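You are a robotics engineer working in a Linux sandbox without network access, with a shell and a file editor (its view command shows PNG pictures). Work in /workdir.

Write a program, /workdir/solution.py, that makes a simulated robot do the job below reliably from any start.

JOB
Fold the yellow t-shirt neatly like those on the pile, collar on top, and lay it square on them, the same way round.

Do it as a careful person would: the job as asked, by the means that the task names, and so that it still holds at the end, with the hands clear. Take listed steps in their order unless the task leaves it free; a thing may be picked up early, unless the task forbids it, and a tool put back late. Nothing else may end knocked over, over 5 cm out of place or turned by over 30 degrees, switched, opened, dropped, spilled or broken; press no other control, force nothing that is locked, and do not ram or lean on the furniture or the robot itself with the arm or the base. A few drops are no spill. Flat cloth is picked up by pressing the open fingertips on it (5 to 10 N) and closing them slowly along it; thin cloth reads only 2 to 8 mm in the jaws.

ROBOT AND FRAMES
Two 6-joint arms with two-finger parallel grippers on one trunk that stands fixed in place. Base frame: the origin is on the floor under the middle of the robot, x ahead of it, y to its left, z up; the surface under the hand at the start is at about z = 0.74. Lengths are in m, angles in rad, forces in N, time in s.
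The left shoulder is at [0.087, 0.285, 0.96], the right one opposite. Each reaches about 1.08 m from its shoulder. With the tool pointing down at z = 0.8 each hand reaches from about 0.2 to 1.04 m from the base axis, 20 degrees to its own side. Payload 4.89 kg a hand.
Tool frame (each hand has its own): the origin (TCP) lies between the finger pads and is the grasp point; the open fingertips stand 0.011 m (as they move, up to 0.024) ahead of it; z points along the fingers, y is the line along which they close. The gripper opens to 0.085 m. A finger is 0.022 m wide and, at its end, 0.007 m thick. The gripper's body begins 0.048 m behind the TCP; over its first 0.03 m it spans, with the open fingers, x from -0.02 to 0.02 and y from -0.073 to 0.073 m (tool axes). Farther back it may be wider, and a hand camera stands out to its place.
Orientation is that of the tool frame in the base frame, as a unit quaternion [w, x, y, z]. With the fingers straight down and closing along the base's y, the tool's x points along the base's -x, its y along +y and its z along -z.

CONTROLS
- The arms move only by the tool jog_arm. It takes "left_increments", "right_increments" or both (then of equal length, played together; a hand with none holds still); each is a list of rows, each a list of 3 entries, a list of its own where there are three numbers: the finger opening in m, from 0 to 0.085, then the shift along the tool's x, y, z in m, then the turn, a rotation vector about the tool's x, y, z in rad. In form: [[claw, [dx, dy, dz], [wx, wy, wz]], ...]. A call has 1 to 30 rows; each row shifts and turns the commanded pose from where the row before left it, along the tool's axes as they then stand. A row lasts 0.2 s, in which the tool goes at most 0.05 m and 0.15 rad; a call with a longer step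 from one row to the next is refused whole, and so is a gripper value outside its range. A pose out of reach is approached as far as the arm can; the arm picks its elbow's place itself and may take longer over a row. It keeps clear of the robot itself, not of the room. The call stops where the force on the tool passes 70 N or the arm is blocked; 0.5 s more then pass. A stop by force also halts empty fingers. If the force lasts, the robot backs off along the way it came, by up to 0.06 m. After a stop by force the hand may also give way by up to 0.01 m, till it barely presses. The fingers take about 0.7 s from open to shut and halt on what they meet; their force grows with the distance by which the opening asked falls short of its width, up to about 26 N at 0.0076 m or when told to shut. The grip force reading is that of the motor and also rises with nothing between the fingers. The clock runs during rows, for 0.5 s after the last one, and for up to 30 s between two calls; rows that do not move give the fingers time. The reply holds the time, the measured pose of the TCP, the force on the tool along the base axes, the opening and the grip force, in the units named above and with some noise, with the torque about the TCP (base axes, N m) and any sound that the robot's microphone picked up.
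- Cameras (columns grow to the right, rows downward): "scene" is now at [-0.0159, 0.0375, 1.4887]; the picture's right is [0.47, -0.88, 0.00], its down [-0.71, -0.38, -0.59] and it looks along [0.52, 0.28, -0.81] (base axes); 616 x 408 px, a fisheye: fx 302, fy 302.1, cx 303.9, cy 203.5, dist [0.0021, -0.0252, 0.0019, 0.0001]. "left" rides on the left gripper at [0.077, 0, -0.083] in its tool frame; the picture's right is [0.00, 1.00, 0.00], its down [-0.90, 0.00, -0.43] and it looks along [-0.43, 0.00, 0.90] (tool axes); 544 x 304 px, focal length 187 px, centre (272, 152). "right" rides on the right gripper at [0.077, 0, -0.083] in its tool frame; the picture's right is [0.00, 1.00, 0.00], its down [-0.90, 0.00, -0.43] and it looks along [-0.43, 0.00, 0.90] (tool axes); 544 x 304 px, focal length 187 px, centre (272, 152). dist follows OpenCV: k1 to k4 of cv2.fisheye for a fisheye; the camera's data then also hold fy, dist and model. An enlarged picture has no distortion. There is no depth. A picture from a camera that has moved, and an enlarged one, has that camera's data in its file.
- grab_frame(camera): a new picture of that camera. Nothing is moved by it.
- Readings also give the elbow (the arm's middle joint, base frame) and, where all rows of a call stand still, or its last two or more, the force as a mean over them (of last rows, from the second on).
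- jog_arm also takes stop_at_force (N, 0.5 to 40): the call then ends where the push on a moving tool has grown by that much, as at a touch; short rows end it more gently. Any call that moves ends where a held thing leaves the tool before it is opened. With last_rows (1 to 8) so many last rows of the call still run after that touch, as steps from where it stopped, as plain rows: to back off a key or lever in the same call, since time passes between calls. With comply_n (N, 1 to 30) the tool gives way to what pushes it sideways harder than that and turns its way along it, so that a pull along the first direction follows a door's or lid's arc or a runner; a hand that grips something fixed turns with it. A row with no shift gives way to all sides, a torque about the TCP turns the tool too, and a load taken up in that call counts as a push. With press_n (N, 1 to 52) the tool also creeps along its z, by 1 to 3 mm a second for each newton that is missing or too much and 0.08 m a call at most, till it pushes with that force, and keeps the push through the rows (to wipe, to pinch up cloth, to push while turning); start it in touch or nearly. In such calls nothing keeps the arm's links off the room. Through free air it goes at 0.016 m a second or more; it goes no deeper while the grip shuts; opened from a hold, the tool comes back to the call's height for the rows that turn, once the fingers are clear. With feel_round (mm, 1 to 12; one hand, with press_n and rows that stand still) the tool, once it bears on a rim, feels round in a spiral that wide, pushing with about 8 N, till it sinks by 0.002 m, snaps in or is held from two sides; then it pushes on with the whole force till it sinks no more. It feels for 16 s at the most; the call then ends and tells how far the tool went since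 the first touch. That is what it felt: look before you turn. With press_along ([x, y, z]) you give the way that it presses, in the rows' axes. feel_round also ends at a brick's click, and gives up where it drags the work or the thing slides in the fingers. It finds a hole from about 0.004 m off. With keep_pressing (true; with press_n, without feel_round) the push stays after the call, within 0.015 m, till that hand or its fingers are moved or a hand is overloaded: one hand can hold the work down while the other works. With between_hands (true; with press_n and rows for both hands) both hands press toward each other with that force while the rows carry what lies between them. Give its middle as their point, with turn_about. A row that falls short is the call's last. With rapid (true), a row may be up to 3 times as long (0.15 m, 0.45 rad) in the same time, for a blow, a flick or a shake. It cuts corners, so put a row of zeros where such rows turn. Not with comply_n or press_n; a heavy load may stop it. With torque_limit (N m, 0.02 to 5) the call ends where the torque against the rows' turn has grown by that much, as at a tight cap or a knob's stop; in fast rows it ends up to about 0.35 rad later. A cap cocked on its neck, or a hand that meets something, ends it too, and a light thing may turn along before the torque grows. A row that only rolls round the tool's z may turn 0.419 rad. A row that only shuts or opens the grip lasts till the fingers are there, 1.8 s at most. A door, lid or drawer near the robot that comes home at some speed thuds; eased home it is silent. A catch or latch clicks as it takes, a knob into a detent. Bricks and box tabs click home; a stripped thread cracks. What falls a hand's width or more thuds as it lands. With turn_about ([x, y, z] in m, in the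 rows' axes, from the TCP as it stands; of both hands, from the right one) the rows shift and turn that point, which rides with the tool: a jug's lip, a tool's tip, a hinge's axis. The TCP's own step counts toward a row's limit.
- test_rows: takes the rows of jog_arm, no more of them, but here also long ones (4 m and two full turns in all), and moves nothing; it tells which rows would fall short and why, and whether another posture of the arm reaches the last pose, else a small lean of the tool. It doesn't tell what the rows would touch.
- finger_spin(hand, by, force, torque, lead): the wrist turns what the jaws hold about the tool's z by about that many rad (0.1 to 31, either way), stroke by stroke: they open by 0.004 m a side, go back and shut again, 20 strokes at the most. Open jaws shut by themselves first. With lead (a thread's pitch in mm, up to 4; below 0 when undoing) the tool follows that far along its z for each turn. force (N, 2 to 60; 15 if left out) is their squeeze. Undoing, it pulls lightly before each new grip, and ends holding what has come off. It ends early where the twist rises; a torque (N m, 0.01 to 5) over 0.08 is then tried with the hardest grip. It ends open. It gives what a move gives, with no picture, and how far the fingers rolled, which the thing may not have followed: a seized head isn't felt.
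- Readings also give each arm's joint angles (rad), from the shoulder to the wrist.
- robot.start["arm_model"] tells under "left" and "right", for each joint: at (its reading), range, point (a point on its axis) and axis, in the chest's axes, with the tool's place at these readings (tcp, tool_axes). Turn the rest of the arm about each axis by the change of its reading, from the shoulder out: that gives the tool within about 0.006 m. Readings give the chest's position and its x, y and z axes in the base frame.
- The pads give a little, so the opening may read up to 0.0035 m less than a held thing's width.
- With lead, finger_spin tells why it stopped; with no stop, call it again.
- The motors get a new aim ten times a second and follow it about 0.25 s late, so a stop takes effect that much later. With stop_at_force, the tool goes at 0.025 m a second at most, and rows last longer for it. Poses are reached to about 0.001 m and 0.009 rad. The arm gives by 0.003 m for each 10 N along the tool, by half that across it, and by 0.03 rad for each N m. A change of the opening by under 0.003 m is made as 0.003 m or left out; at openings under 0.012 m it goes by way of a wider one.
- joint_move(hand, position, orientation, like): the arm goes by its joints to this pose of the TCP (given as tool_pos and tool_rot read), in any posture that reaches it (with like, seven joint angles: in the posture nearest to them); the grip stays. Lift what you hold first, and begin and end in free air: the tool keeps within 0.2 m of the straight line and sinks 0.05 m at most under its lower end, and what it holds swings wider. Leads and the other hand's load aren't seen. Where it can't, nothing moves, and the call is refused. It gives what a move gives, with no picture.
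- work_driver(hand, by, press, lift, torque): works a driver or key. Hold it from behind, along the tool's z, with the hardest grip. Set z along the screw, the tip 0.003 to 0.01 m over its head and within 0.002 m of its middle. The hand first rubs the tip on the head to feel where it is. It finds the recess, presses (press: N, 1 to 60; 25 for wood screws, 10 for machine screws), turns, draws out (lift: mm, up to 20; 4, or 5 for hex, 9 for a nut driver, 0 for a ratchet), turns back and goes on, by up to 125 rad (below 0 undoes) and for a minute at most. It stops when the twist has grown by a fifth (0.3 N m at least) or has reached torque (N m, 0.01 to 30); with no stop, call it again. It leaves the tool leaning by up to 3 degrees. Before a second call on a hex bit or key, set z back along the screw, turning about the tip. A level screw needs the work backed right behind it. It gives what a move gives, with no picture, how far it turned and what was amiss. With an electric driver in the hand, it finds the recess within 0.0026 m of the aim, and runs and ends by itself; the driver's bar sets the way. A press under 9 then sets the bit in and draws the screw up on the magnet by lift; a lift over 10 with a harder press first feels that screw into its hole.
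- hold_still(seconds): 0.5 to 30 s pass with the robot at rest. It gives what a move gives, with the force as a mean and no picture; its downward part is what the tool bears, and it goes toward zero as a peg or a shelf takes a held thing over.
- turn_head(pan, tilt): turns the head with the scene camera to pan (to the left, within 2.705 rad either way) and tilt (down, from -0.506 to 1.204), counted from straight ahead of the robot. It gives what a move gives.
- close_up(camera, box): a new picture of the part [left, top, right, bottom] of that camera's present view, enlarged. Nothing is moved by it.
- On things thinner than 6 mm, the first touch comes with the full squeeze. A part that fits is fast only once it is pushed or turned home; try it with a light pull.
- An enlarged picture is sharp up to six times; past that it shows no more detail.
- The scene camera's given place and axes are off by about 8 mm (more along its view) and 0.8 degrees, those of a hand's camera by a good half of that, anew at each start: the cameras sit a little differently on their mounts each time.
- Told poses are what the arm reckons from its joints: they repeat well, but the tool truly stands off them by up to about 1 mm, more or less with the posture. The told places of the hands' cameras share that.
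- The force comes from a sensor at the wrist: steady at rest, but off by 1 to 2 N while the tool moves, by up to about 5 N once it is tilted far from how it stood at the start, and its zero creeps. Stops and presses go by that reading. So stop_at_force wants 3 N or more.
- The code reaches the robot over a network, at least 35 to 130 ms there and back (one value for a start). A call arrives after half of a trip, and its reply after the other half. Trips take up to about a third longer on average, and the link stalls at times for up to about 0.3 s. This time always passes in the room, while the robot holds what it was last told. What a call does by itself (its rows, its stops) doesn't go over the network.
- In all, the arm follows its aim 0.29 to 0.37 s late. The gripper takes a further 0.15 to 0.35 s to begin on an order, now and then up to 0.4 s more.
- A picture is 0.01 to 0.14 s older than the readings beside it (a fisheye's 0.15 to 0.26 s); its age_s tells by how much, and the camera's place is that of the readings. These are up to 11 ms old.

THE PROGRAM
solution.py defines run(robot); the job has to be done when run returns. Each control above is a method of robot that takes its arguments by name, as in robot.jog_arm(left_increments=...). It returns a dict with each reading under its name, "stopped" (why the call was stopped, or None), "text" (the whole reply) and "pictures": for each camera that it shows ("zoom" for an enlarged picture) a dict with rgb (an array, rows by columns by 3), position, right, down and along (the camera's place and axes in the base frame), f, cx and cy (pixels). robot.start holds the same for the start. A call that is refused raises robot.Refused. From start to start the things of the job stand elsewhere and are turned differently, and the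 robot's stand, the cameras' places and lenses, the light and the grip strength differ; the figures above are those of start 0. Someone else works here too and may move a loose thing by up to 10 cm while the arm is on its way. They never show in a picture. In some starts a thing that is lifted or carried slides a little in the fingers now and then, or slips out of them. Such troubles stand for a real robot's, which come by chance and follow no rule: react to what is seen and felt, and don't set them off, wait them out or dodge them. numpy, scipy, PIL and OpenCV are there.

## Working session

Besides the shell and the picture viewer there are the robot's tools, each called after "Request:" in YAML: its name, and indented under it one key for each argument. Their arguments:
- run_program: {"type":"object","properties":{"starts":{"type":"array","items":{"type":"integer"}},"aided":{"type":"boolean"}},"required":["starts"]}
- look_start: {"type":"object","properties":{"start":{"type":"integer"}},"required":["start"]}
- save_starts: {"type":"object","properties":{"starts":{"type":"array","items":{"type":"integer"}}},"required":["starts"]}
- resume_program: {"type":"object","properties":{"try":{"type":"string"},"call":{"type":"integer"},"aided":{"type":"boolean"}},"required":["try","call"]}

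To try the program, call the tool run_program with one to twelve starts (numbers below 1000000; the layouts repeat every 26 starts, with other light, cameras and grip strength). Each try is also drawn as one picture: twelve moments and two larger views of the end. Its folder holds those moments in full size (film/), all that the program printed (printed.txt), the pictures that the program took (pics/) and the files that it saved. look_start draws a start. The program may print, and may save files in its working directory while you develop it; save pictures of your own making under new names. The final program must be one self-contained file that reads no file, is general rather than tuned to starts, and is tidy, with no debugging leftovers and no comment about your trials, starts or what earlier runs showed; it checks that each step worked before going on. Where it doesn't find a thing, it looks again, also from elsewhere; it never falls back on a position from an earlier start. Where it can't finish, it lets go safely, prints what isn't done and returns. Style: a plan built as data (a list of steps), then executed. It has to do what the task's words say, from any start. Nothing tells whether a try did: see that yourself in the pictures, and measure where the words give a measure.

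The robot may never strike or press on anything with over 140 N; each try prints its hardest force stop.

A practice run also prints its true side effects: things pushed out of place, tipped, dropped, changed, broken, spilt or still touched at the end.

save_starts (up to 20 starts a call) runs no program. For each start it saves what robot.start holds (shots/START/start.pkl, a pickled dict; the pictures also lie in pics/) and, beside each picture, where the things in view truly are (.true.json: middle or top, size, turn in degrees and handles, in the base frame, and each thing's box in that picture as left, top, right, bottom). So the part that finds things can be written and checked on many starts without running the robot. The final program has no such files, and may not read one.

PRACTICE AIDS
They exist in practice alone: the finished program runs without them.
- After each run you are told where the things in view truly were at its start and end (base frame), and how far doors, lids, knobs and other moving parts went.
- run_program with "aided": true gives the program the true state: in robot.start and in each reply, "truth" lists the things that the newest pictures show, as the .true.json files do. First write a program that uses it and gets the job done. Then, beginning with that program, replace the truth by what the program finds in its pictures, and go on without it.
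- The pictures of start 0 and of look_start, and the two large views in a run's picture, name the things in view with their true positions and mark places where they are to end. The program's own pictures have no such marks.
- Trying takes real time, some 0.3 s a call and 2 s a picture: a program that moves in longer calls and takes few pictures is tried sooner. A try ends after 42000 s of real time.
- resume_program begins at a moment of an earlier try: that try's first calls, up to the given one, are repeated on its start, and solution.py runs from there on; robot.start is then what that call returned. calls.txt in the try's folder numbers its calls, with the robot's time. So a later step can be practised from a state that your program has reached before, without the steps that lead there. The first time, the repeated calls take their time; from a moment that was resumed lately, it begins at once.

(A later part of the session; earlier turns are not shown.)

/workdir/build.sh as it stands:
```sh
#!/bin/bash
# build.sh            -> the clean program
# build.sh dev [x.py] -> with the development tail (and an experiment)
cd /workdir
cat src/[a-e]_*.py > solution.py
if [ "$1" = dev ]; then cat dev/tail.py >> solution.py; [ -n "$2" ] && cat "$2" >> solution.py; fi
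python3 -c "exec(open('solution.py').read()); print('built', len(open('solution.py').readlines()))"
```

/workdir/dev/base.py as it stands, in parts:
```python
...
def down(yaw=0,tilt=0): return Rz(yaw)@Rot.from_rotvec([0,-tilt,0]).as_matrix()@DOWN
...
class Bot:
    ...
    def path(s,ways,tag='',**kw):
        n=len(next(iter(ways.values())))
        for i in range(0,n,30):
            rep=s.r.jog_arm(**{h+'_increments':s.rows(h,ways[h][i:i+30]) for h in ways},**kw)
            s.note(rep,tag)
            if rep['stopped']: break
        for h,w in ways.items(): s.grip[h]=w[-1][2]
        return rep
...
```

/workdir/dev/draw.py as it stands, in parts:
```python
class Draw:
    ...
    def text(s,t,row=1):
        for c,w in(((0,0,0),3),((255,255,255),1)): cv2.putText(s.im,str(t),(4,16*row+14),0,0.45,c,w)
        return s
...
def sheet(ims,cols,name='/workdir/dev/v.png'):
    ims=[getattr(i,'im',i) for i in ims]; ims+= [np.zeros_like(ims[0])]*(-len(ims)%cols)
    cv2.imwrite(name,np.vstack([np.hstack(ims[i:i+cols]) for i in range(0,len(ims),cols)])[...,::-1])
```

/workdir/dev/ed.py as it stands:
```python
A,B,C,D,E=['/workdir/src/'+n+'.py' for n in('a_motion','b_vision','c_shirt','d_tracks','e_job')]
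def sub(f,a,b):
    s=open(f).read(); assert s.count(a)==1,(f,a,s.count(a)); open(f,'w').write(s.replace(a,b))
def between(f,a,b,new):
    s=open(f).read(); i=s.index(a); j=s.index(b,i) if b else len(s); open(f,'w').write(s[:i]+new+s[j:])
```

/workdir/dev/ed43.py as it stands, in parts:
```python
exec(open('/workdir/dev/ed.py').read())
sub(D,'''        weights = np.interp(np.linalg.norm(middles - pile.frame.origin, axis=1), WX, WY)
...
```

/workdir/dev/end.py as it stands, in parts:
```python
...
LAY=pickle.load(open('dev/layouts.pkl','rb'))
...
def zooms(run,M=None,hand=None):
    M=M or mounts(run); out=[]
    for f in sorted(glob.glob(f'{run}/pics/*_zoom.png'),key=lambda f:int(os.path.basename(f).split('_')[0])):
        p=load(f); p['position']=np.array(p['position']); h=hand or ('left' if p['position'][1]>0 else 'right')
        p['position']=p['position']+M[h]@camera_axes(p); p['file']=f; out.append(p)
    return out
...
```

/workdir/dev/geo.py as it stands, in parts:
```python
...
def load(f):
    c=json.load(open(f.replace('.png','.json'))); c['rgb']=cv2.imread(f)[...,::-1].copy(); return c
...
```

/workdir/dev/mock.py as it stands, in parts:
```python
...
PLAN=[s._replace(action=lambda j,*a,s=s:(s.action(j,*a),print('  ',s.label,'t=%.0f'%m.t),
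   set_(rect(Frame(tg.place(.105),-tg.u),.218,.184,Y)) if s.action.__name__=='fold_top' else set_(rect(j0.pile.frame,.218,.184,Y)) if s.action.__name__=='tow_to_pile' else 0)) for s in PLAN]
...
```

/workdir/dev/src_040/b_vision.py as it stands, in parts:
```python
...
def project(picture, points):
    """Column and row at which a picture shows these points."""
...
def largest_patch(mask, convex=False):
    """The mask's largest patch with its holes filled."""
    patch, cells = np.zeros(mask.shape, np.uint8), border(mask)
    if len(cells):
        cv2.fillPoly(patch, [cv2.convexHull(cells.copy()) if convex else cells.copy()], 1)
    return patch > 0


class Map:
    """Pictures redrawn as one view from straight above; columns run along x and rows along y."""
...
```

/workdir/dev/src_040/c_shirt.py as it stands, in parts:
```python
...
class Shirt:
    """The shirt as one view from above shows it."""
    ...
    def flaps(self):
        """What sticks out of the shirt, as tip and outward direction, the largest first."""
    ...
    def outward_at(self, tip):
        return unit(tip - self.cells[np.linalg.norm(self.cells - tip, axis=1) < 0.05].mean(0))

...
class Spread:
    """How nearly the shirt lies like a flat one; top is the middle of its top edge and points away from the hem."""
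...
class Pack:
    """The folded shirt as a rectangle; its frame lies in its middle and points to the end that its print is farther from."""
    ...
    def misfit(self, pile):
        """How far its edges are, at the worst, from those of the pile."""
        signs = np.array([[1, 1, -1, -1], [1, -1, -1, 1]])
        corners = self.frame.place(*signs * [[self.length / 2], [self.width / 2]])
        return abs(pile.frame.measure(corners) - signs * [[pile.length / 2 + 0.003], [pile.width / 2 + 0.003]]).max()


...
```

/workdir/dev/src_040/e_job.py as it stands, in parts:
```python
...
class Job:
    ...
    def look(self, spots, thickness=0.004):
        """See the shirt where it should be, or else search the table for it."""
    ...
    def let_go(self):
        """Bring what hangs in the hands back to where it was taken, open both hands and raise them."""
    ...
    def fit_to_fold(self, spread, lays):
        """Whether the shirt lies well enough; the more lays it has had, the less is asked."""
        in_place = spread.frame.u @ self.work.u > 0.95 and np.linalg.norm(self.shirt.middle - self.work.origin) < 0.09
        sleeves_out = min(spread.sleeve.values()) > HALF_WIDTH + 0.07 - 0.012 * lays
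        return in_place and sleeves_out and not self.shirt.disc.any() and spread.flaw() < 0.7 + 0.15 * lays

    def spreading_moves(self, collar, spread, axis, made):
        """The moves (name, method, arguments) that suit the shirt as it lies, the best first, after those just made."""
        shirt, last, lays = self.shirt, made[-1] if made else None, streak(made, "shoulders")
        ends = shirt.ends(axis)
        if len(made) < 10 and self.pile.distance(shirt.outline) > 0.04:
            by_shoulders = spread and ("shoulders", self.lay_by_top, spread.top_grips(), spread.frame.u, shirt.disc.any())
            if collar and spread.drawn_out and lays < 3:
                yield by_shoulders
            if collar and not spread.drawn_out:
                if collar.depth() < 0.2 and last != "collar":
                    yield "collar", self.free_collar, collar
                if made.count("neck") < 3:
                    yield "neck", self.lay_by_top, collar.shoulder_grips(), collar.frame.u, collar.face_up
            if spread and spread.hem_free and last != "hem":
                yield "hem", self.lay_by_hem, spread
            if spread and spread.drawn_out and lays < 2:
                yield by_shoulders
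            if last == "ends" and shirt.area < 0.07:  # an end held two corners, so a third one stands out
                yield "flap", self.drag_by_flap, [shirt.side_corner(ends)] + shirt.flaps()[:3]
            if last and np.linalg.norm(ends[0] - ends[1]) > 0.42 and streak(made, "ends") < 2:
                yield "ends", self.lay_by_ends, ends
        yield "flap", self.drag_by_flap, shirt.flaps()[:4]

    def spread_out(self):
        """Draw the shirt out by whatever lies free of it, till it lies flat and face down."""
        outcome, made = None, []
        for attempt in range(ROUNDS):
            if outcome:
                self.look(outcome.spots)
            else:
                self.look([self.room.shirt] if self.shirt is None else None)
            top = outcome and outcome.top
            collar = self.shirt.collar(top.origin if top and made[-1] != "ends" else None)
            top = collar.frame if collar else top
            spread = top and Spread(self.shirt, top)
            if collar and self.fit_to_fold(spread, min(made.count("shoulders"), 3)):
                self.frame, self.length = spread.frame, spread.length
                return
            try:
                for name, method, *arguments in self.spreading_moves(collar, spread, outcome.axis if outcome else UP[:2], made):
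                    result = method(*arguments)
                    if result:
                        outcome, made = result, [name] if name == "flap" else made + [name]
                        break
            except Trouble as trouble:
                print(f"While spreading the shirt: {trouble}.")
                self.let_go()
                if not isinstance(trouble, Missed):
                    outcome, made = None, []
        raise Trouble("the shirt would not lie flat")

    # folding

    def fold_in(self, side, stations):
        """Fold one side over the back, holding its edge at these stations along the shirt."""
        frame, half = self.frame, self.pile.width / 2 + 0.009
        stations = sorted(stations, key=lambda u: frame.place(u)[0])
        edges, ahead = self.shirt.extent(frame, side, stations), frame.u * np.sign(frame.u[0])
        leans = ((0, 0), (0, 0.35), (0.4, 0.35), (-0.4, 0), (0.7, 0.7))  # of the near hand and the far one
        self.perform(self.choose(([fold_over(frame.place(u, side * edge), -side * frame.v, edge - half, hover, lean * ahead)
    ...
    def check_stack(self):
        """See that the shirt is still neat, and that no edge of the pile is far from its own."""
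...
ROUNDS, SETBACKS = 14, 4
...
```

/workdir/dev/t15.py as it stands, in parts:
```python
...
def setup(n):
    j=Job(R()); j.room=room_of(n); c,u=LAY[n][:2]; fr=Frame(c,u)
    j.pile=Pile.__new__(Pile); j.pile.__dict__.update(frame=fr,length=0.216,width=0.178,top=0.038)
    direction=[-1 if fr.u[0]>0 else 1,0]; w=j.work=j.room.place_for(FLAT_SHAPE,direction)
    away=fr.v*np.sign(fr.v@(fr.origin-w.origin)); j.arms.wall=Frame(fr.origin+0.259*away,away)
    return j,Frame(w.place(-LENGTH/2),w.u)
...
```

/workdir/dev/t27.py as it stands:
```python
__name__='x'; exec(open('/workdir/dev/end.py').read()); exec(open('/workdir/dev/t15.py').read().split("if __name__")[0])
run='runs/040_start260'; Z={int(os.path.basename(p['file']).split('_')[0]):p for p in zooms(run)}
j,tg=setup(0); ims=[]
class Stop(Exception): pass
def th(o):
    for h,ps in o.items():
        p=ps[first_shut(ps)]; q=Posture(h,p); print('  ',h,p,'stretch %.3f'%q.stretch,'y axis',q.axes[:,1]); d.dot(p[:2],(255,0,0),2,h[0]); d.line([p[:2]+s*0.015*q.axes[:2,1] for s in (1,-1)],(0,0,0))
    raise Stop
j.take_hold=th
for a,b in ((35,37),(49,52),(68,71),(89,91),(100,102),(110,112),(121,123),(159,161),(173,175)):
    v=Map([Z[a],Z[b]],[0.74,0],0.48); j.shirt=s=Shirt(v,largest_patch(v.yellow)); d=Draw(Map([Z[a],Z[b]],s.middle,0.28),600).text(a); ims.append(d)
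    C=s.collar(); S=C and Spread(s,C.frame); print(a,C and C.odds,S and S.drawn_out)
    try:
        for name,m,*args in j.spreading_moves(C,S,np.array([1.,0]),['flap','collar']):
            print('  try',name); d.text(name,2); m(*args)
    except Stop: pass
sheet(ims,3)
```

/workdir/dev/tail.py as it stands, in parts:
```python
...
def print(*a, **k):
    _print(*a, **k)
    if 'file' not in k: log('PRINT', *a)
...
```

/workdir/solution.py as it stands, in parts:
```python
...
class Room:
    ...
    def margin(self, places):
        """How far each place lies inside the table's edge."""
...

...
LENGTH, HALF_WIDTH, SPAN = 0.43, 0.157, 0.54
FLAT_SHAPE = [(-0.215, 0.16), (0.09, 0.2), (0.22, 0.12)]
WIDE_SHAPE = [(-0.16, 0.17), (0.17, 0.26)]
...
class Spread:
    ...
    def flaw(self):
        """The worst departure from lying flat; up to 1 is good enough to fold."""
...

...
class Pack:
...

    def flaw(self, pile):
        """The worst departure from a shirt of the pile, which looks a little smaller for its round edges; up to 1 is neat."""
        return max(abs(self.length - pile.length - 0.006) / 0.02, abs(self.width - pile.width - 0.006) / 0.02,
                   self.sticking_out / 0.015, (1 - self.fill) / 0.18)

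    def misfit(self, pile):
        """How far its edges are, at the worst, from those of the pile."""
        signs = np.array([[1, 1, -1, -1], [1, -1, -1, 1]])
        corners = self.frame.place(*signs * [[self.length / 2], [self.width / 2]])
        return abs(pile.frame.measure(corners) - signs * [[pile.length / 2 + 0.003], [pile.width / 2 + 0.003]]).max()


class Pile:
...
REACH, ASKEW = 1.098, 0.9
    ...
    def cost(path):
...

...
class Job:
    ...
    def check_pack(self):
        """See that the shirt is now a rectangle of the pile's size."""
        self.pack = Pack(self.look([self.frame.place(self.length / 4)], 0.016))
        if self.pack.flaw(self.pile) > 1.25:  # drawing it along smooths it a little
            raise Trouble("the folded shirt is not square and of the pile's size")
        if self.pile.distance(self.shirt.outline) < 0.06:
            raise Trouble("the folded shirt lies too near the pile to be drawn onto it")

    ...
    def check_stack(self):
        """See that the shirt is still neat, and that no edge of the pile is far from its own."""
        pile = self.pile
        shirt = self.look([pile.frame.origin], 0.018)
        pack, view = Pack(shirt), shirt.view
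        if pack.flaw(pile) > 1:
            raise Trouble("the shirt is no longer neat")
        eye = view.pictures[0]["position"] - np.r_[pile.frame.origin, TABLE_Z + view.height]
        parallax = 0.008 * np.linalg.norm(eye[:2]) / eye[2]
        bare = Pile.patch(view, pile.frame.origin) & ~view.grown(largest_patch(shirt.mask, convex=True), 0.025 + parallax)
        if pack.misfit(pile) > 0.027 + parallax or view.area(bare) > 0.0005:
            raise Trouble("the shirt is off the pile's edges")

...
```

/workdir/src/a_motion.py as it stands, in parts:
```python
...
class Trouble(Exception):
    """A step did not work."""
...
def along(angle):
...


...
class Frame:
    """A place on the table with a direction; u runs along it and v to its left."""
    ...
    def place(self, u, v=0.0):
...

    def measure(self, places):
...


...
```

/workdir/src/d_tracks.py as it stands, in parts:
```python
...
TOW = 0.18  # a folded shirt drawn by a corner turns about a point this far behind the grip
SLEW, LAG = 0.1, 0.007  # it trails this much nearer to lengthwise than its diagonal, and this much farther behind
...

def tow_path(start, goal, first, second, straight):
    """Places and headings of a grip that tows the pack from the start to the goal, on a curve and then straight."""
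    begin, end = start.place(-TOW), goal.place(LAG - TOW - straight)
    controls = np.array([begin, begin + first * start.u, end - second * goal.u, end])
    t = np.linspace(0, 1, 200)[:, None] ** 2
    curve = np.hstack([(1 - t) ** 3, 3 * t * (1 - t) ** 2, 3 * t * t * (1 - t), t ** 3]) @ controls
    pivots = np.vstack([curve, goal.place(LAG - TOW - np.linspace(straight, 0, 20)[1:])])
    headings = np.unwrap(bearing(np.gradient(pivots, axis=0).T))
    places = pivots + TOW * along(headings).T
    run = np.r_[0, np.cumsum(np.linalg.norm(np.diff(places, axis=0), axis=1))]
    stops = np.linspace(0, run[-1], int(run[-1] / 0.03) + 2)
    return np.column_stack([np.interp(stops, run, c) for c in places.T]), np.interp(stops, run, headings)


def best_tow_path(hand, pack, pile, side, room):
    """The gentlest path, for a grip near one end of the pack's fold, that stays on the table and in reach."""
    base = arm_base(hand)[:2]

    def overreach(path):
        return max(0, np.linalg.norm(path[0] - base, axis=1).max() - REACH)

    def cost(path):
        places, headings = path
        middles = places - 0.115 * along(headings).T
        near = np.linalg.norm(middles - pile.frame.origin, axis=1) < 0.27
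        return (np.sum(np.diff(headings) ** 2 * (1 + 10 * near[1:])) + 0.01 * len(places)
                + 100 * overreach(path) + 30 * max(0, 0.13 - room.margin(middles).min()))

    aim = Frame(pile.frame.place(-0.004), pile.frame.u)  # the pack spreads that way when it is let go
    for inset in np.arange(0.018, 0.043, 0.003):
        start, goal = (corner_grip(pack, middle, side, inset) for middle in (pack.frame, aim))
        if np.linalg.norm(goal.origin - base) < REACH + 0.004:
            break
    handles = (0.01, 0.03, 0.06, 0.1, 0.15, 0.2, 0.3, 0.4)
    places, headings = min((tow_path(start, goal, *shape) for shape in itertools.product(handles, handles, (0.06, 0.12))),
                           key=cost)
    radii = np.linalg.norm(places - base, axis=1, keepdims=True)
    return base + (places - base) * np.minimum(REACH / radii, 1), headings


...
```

```bash
cd /workdir; cat > dev/ed44.py <<'EOF'
exec(open('/workdir/dev/ed.py').read())
between(D,'def tow_path','    controls =','''def tow_path(start, goal, first, second, straight=0.04):
    """Places and headings of a grip that tows the pack from the start to the goal, on a curve and then straight."""
    begin, end = start.place(-TOW), goal.place(LAG - TOW - straight)
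''')
sub(D,'''                + 100 * overreach(path) + 30''','''                + 10 * max(0, np.ptp(headings[-4:]) - 0.15) + 100 * overreach(path) + 30''')
between(D,'    places, headings = min((tow_path','    radii =','''    places, headings = min((tow_path(start, goal, *shape) for shape in itertools.product(handles, handles)), key=cost)
''')
sub(D,"The gentlest path, for a grip near one end of the pack's fold, that stays on the table and in reach.","The gentlest path, for a grip near one end of the pack's fold, that stays on the table and in reach and ends straight.")
sub(E,'''        yield "flap", self.drag_by_flap, shirt.flaps()[:4]
''','''        flaps = shirt.flaps()[:4] + [(end, shirt.outward_at(end)) for end in ends]
        if last == "flap":  # what hung lowest is another corner
            flaps.sort(key=lambda flap: flap[0] @ axis)
        for first in range(len(flaps)):
            yield "flap", self.drag_by_flap, flaps[first:first + 4]
''')
between(E,'    def spread_out','    # folding','''    def spread_out(self):
        """Draw the shirt out by whatever lies free of it, till it lies flat and face down."""
        outcome, made, misses = None, [], 0
        for _ in range(ROUNDS):
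            if outcome:
                self.look(outcome.spots)
            else:
                self.look([self.room.shirt] if self.shirt is None else None)
            top = outcome and outcome.top
            collar = self.shirt.collar(top.origin if top and made[-1] != "ends" else None)
            top = collar.frame if collar else top
            spread = top and Spread(self.shirt, top)
            if collar and self.fit_to_fold(spread, min(made.count("shoulders"), 3)):
                self.frame, self.length = spread.frame, spread.length
                return
            moves = self.spreading_moves(collar, spread, outcome.axis if outcome else np.zeros(2), made)
            try:
                for name, method, *arguments in itertools.islice(moves, misses // 2, None):  # two misses give a move up
                    result = method(*arguments)
                    if result:
                        outcome, made = result, [name] if name == "flap" else made + [name]
                        break
                misses = 0
            except Trouble as trouble:
                print(f"While spreading the shirt: {trouble}.")
                self.let_go()
                misses += 1
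                if not isinstance(trouble, Missed):
                    outcome, made = None, []
        raise Trouble("the shirt would not lie flat")

''')
EOF
python3 dev/ed44.py; sed -i 's/for st in .*/for st in ("",):/; s/        exec(src.replace.*//; s/for run in \[.*/for run in sorted(glob.glob("runs\/040_*")):/' dev/t29.py; python3 dev/t29.py
cat > dev/t30.py <<'EOF'
exec(open('/workdir/dev/t27.py').read().split("for a,b in")[0])
for a,b in ((89,91),):
    v=Map([Z[a],Z[b]],[0.74,0],0.48); j.shirt=s=Shirt(v,largest_patch(v.yellow)); d=Draw(Map([Z[a],Z[b]],s.middle,0.28),450).text(a); ims.append(d)
    C=s.collar(); S=C and Spread(s,C.frame)
    try:
        for name,m,*args in j.spreading_moves(C,S,np.array([1.,0]),['flap','collar']):
            print('  try',name); d.text(name,2); m(*args)
    except Stop: pass
run='runs/040_start267'; Z={int(os.path.basename(p['file']).split('_')[0]):p for p in zooms(run)}; j,tg=setup(7); j.take_hold=th
for a,b in ((144,146),(155,157),(165,167),(289,291),(298,300),(308,310),(327,329)):
    v=Map([Z[a],Z[b]],[0.74,0.1],0.48); j.shirt=s=Shirt(v,largest_patch(v.yellow)); d=Draw(Map([Z[a],Z[b]],s.middle,0.28),450).text(a); ims.append(d)
    C=s.collar(); S=C and Spread(s,C.frame); print(a)
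    try:
        for name,m,*args in j.spreading_moves(C,S,along(-0.45),['flap']):
            print('  try',name); d.text(name,2); m(*args)
    except Stop: pass
sheet(ims,4)
EOF
python3 dev/t30.py
```

```text
260  31 swerve 0.00 (-0.5..0.0) [ 1.  5. 16. 29. 45. -8.] max 73 fault 0.003 margin 0.21
261  34 swerve 0.00 (0.0..0.0) [ 1.  6. 17. 29. 39. -5.] max 58 fault 0.006 margin 0.19
262  38 swerve -1.53 (-2.1..-1.5) [  1.   6.  16.  28.  40. -49.] max 69 fault 0.014 margin 0.19
263  35 swerve 0.00 (0.0..0.0) [ 1.  7. 19. 32. 44.  2.] max 74 fault 0.005 margin 0.20
264  37 swerve -0.09 (-0.1..-0.1) [ 2.  7. 19. 31. 40. -3.] max 62 fault 0.000 margin 0.21
265  37 swerve 0.00 (0.0..0.0) [ 2.  7. 20. 34. 45.  1.] max 69 fault 0.003 margin 0.19
266  34 swerve 0.00 (0.0..0.0) [ 1.  6. 18. 30. 42. -2.] max 66 fault 0.001 margin 0.19
267  32 swerve -0.54 (-1.1..-0.5) [ 1.  4. 13. 28. 48. -4.] max 88 fault 0.000 margin 0.19
268  38 swerve -1.44 (-2.1..-1.4) [  1.   6.  17.  29.  41. -46.] max 68 fault 0.015 margin 0.18
269  36 swerve 0.00 (-0.1..0.0) [ 1.  7. 19. 32. 44.  4.] max 73 fault 0.004 margin 0.19
272  39 swerve 0.00 (-0.4..0.0) [ 2.  8. 21. 33. 43. -2.] max 70 fault 0.006 margin 0.19
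274  33 swerve 0.00 (0.0..0.0) [ 1.  5. 14. 23. 31.  7.] max 47 fault 0.000 margin 0.16
  try shoulders
   left [ 0.955 -0.183  0.748  2.555  0.796 -0.65   0.   ] stretch 0.805 y axis [-0.59  -0.803  0.083]
   right [ 0.667 -0.148  0.743 -0.732  0.199 -0.021  0.   ] stretch 0.507 y axis [0.657 0.745 0.117]
144
  try flap
   left [ 0.656  0.136  0.74  -0.443  0.     0.     0.   ] stretch 0.549 y axis [0.429 0.904 0.   ]
155
  try flap
   left [0.688 0.131 0.74  2.483 0.    0.    0.   ] stretch 0.580 y axis [-0.612 -0.791  0.   ]
165
  try flap
   left [ 0.677  0.16   0.74  -0.398  0.     0.     0.   ] stretch 0.558 y axis [0.387 0.922 0.   ]
289
  try collar
   left [ 0.887  0.142  0.74  -1.309  0.     0.     0.   ] stretch 0.764 y axis [0.966 0.259 0.   ]
298
  try flap
   left [ 0.667  0.049  0.74  -0.094  0.     0.     0.   ] stretch 0.601 y axis [0.094 0.996 0.   ]
308
  try flap
   left [ 0.668  0.051  0.74  -0.116  0.     0.     0.   ] stretch 0.600 y axis [0.116 0.993 0.   ]
327
  try flap
   left [0.67  0.139 0.74  2.448 0.    0.    0.   ] stretch 0.560 y axis [-0.64  -0.769  0.   ]
```

View /workdir/dev/v.png

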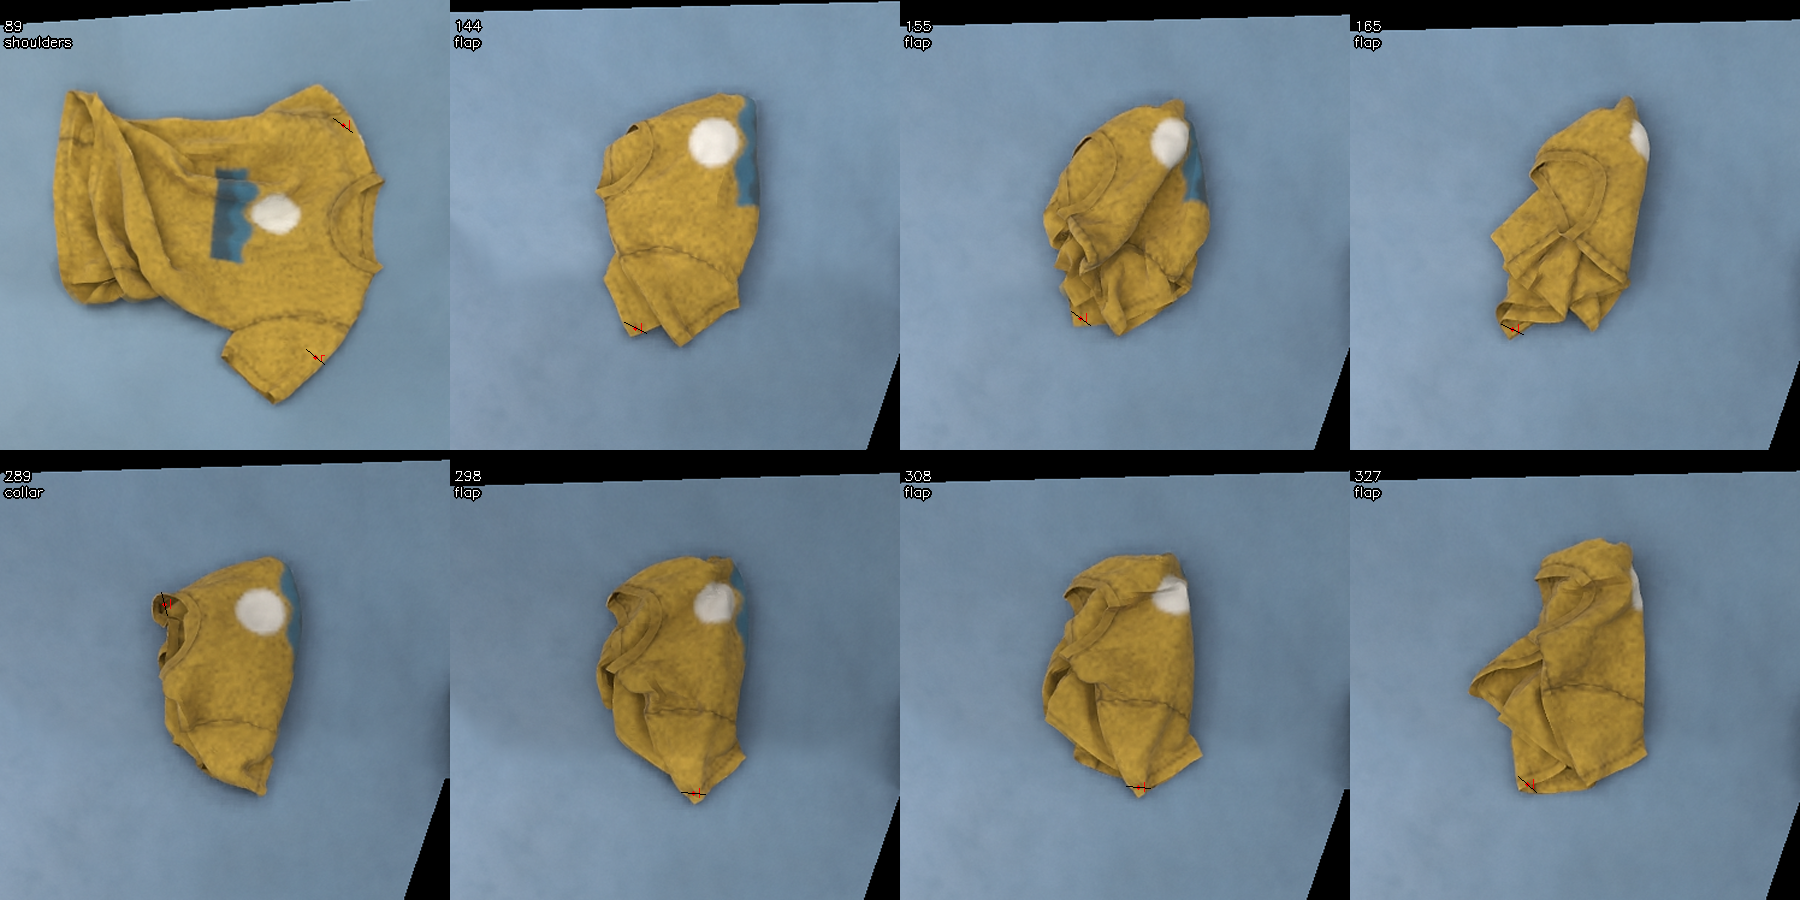

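View /workdir/runs/040_start262/film.png

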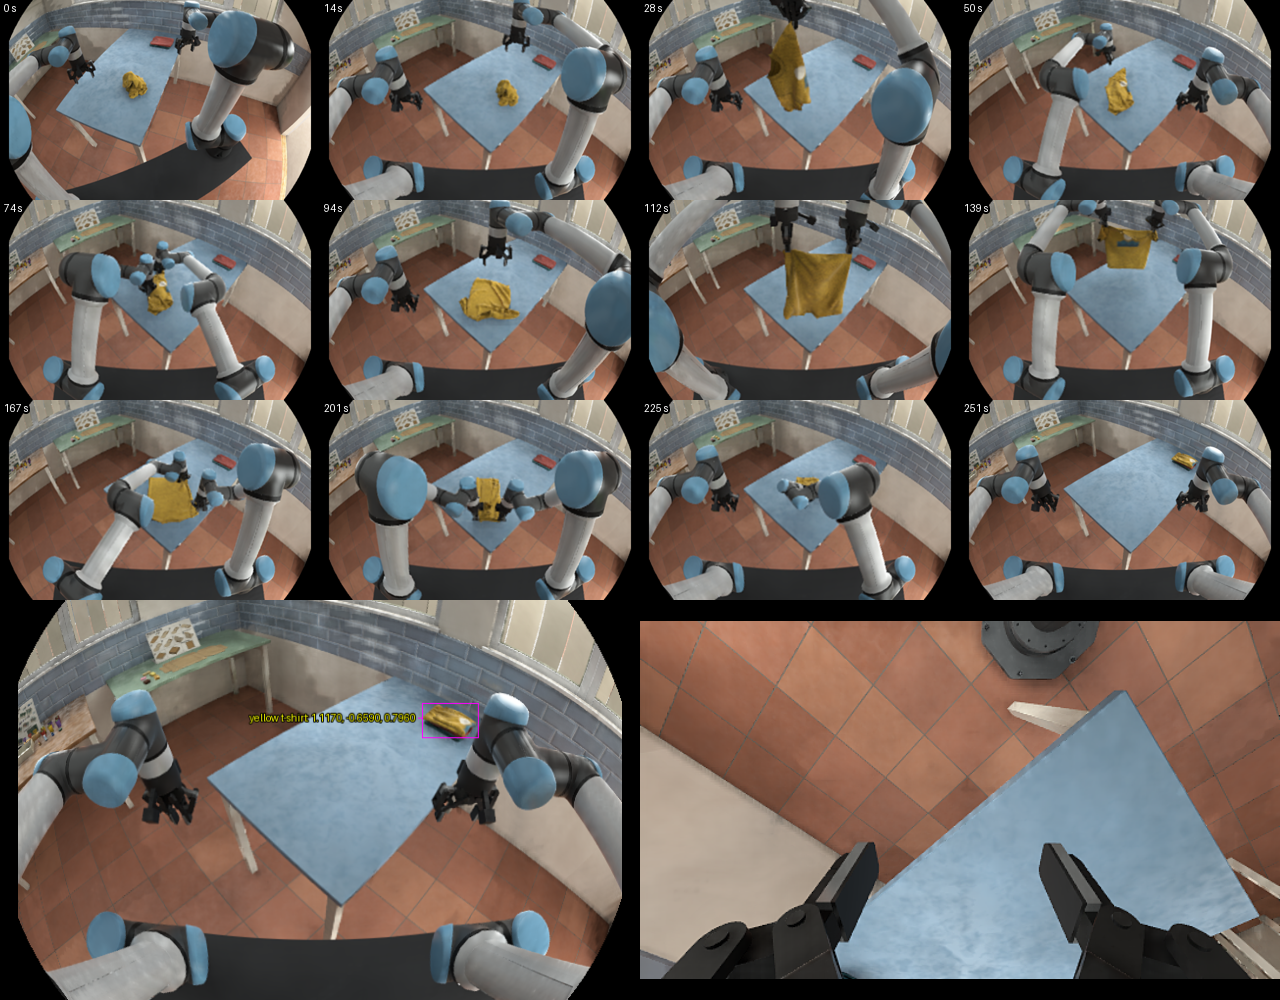

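```bash
cd /workdir; cat > dev/rawend.py <<'EOF'
"""strip, pack and raw stack pictures of clean runs: rawend.py RUN starts..."""
__name__='x'; exec(open('/workdir/dev/end.py').read())
cols=[]; S=int(1880/max(len(sys.argv)-2,4))
for n in sys.argv[2:]:
    run=f'runs/{sys.argv[1]}_start{n}'; Z=zooms(run); c,u=LAY[int(n)%26][:2]; col=[]
    v=Map([Z[-3]],[0.7,0],0.5,0.016); m=v.xy[largest_patch(v.yellow)].mean(0)
    v=Map(Z[-7:-5],[0.7,0],0.5,0.016); m2=v.xy[largest_patch(v.yellow)].mean(0)
    col.append(Draw(Map(Z[-7:-5],m2,0.25,0.007,0.001),S).text(n,0).im); col.append(Draw(Map([Z[-3]],m,0.16,0.016,0.0007),S).im)
    p=Z[-1]; a,b=project(p,np.r_[c,0.8]); k=0.17*p['f']/np.linalg.norm(p['position']-np.r_[c,0.8]); M=np.array([[S/2/k,0,S/2-a*S/2/k],[0,S/2/k,S/2-b*S/2/k]])
    col.append(cv2.warpAffine(p['rgb'],M,(S,S),flags=cv2.INTER_CUBIC)[::-1,::-1]); cols.append(np.vstack(col))
sheet(cols,len(cols))
EOF
python3 dev/rawend.py 040 262 268 274 265 266
```

```text
(no output)
```

View /workdir/dev/v.png

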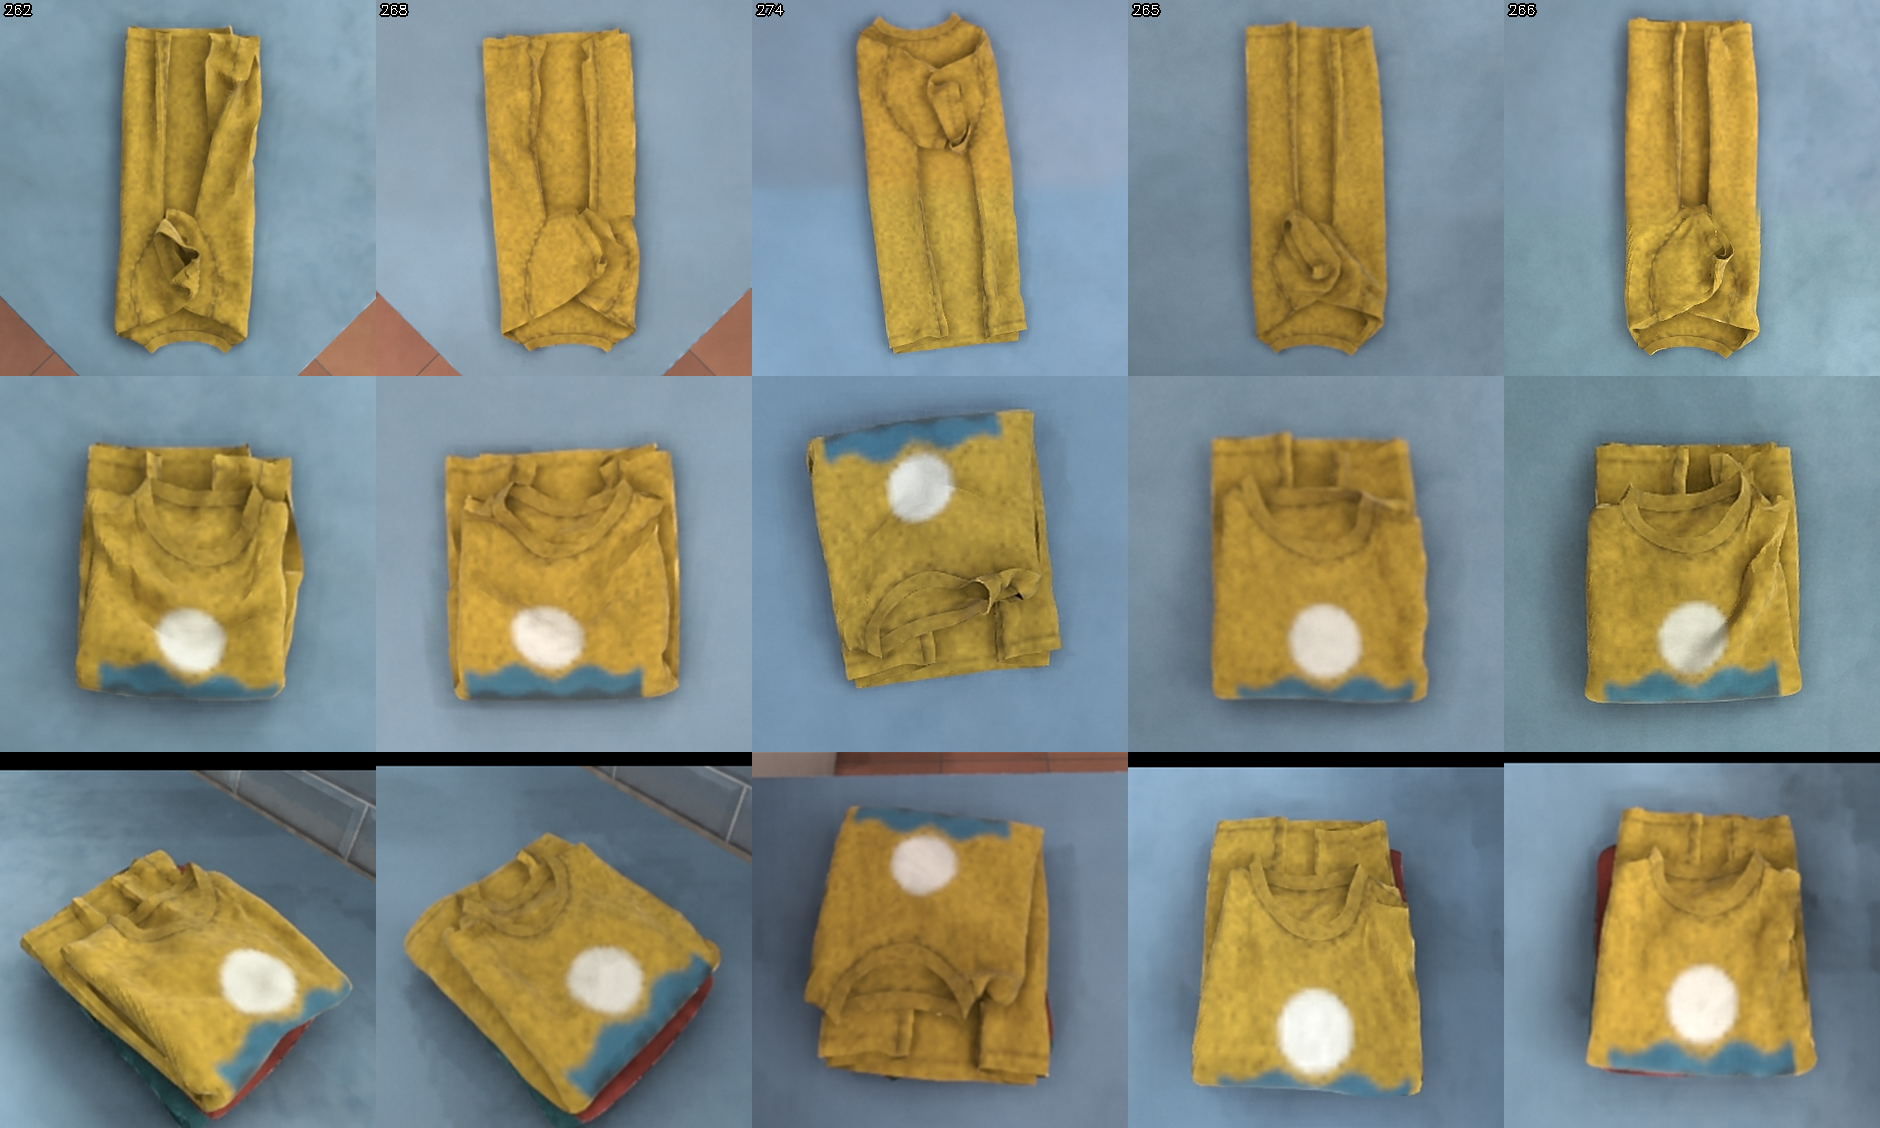

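```bash
cd /workdir; cat > dev/t31.py <<'EOF'
__name__='x'; exec(open('/workdir/dev/end.py').read())
for run in sorted(glob.glob('runs/036_*')+glob.glob('runs/03[89]_*')):
    fs=sorted(glob.glob(run+'/look*check_stack.pkl'))
    if not fs: continue
    D=pickle.load(open(fs[-1],'rb')); n=int(run.split('start')[1]); c,u=LAY[n%26][:2]; fr=Frame(c,u); t=D['tee']
    v=Map(D['pictures'],c,0.3,D['pile'][4]+0.018); s=Shirt(v,largest_patch(v.yellow)); k=Pack(s)
    C=np.array(t['corners'])[:,:2]; U,V=fr.measure(C); e=sorted(np.linalg.norm(C-np.roll(C,1,0),axis=1)); u2,v2=fr.measure(s.outline)
    pile=types.SimpleNamespace(frame=Frame(*D['pile'][:2]),length=D['pile'][2],width=D['pile'][3])
    print(n,'meas L%.0f W%.0f'%(k.length*1e3,k.width*1e3),'true',np.round(np.array(e)*1e3),'edges true',np.round(1e3*np.array([U.min()+.1145,U.max()-.1145,V.min()+.0945,V.max()-.0945])),'meas',np.round(1e3*np.array([u2.min()+.1145,u2.max()-.1145,v2.min()+.0945,v2.max()-.0945])),'mis %.0f'%(1e3*k.misfit(pile)),'top',t['top_z'])
print(t)
EOF
python3 dev/t31.py
```

```text
78 meas L224 W189 true [170. 199. 209. 210.] edges true [14.  5.  5. 15.] meas [-1. -3.  3. 17.] mis 19 top 0.823
79 meas L217 W180 true [178. 183. 212. 213.] edges true [ 4. -7.  1. -3.] meas [  1. -10.   1.  -1.] mis 6 top 0.819
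80 meas L217 W192 true [167. 187. 203. 213.] edges true [ -3. -10.   9.  18.] meas [-2. -7.  3. 19.] mis 23 top 0.827
82 meas L219 W182 true [172. 181. 211. 222.] edges true [-1. -7.  8.  3.] meas [-2. -8.  1.  1.] mis 14 top 0.822
84 meas L217 W185 true [188. 189. 206. 207.] edges true [  2. -16.   8.   9.] meas [ -1. -13.   5.   5.] mis 8 top 0.818
87 meas L211 W180 true [171. 178. 210. 220.] edges true [ 0. -8.  3.  5.] meas [ -3. -13.   0.   0.] mis 9 top 0.818
90 meas L214 W180 true [176. 181. 212. 219.] edges true [-3. -4.  5. 12.] meas [-6. -8.  5.  9.] mis 20 top 0.816
92 meas L222 W182 true [187. 187. 206. 211.] edges true [ 9. -8. -3. -3.] meas [ 8.  3. -3. -4.] mis 10 top 0.816
94 meas L218 W180 true [173. 190. 203. 220.] edges true [  7.   2. -12. -13.] meas [-1. -2. -8. -9.] mis 14 top 0.815
98 meas L208 W177 true [171. 180. 205. 209.] edges true [15. -5.  7. -2.] meas [13. -5. -1. -2.] mis 20 top 0.816
80 meas L217 W192 true [171. 187. 203. 208.] edges true [ -1. -16.  12.  18.] meas [-2. -9.  6. 20.] mis 26 top 0.82
80 meas L214 W193 true [177. 180. 209. 215.] edges true [ 1. -8. 18. 14.] meas [-2. -8. 11. 24.] mis 27 top 0.816
{'name': 'yellow t-shirt', 'centre': [1.114, -0.65, 0.793], 'corners': [[0.985, -0.66, 0.79], [1.118, -0.781, 0.797], [1.261, -0.621, 0.781], [1.126, -0.506, 0.783]], 'top_z': 0.816, 'own_corners': [[1.169, -0.556, 0.796], [1.232, -0.593, 0.794], [1.097, -0.609, 0.798], [1.1, -0.652, 0.802]], 'lies_open': 0.28, 'neck': [1.177, -0.595, 0.787]}
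```

```bash
cd /workdir; cat > dev/ed45.py <<'EOF'
exec(open('/workdir/dev/ed.py').read())
between(C,'    def flaw(self, pile):','    def misfit','''    def flaw(self, pile, gain=0.0):
        """The worst departure from a shirt of the pile, were it longer by the gain; up to 1 is neat."""
        length, width = pile.length + 2 * ROUNDING, pile.width + 2 * ROUNDING
        return max(abs(self.length + gain - length) / 0.018, abs(self.width - width) / 0.019,
                   self.sticking_out / 0.015, (1 - self.fill) / 0.18)

''')
sub(C,"[[pile.length / 2 + 0.003], [pile.width / 2 + 0.003]]","[[pile.length / 2 + ROUNDING], [pile.width / 2 + ROUNDING]]")
sub(C,"FLAT_SHAPE =","ROUNDING = 0.004  # the pile's round edges look this much farther in than they are\nFLAT_SHAPE =")
sub(E,"if self.pack.flaw(self.pile) > 1.25:  # drawing it along smooths it a little","if self.pack.flaw(self.pile, gain=0.008) > 1.2:  # drawing it along smooths and lengthens it a little")
sub(E,"pack.misfit(pile) > 0.027 + parallax","pack.misfit(pile) > 0.024 + parallax")
s=open(A).read()
open(A,'w').write('''"""Fold the yellow t-shirt and lay it on the pile.

The shirt is drawn out of its heap till it lies flat and face down. Both sides are folded over its back and the
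collar end down to the hem. One hand then takes it by a corner of that fold and tows it onto the pile. Each step
of PLAN is checked by the hands' cameras, and done again from where it went wrong.
"""
'''+s)
EOF
python3 dev/ed45.py; ./build.sh; (python3 dev/mock.py 7 2>&1 | tail -2) & (python3 dev/mock.py 10 2>&1 | tail -2); wait; (python3 dev/mock.py 16 2>&1 | tail -2) & (python3 dev/mock.py 0 2>&1 | tail -2); wait; python3 -m pyflakes solution.py 2>&1 | head; awk 'length>130' solution.py | head
```

```text
built 1433
   clear t=178
Done: the folded shirt lies on the pile.
   clear t=171
Done: the folded shirt lies on the pile.
   clear t=140
Done: the folded shirt lies on the pile.
   clear t=161
Done: the folded shirt lies on the pile.
python3.13: No module named pyflakes
                + 10 * max(0, np.ptp(headings[-4:]) - 0.15) + 100 * overreach(path) + 30 * max(0, 0.13 - room.margin(middles).min()))
```

```bash
cd /workdir; cat > dev/ed46.py <<'EOF'
exec(open('/workdir/dev/ed.py').read())
between(D,'    def overreach(path):','    aim = Frame','''    def cost(path):
        places, headings = path
        middles = places - 0.115 * along(headings).T
        near = np.linalg.norm(middles - pile.frame.origin, axis=1) < 0.27
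        bends = np.sum(np.diff(headings) ** 2 * (1 + 10 * near[1:])) + 10 * max(0, np.ptp(headings[-4:]) - 0.15)
        overreach = max(0, np.linalg.norm(places - base, axis=1).max() - REACH)
        overhang = max(0, 0.13 - room.margin(middles).min())
        return bends + 0.01 * len(places) + 100 * overreach + 30 * overhang

''')
EOF
python3 dev/ed46.py; ./build.sh; python3 dev/t29.py | head -12; python3 dev/mock.py 19 | tail -1
python3 - <<'EOF'
import ast,re
s=open('/workdir/solution.py').read(); t=ast.parse(s)
names=[n.name for n in ast.walk(t) if isinstance(n,(ast.FunctionDef,ast.ClassDef))]+[x.id for n in t.body if isinstance(n,ast.Assign) for g in n.targets for x in ast.walk(g) if isinstance(x,ast.Name)]+[a.name for n in t.body if isinstance(n,(ast.Import,ast.ImportFrom)) for a in n.names]
print('unused',[n for n in names if len(re.findall(r'\b'+n+r'\b',s))<2])
attrs=set(re.findall(r'self\.(\w+)',s)); print('attrs once',[a for a in attrs if len(re.findall(r'\b'+a+r'\b',s))<2])
EOF
cp -r src dev/src_041
```

```text
built 1432
260  31 swerve 0.00 (-0.5..0.0) [ 1.  5. 16. 29. 45. -8.] max 73 fault 0.003 margin 0.21
261  34 swerve 0.00 (0.0..0.0) [ 1.  6. 17. 29. 39. -5.] max 58 fault 0.006 margin 0.19
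262  38 swerve -1.53 (-2.1..-1.5) [  1.   6.  16.  28.  40. -49.] max 69 fault 0.014 margin 0.19
263  35 swerve 0.00 (0.0..0.0) [ 1.  7. 19. 32. 44.  2.] max 74 fault 0.005 margin 0.20
264  37 swerve -0.09 (-0.1..-0.1) [ 2.  7. 19. 31. 40. -3.] max 62 fault 0.000 margin 0.21
265  37 swerve 0.00 (0.0..0.0) [ 2.  7. 20. 34. 45.  1.] max 69 fault 0.003 margin 0.19
266  34 swerve 0.00 (0.0..0.0) [ 1.  6. 18. 30. 42. -2.] max 66 fault 0.001 margin 0.19
267  32 swerve -0.54 (-1.1..-0.5) [ 1.  4. 13. 28. 48. -4.] max 88 fault 0.000 margin 0.19
268  38 swerve -1.44 (-2.1..-1.4) [  1.   6.  17.  29.  41. -46.] max 68 fault 0.015 margin 0.18
269  36 swerve 0.00 (-0.1..0.0) [ 1.  7. 19. 32. 44.  4.] max 73 fault 0.004 margin 0.19
272  39 swerve 0.00 (-0.4..0.0) [ 2.  8. 21. 33. 43. -2.] max 70 fault 0.006 margin 0.19
274  33 swerve 0.00 (0.0..0.0) [ 1.  5. 14. 23. 31.  7.] max 47 fault 0.000 margin 0.16
Done: the folded shirt lies on the pile.
unused ['numpy']
attrs once []
```

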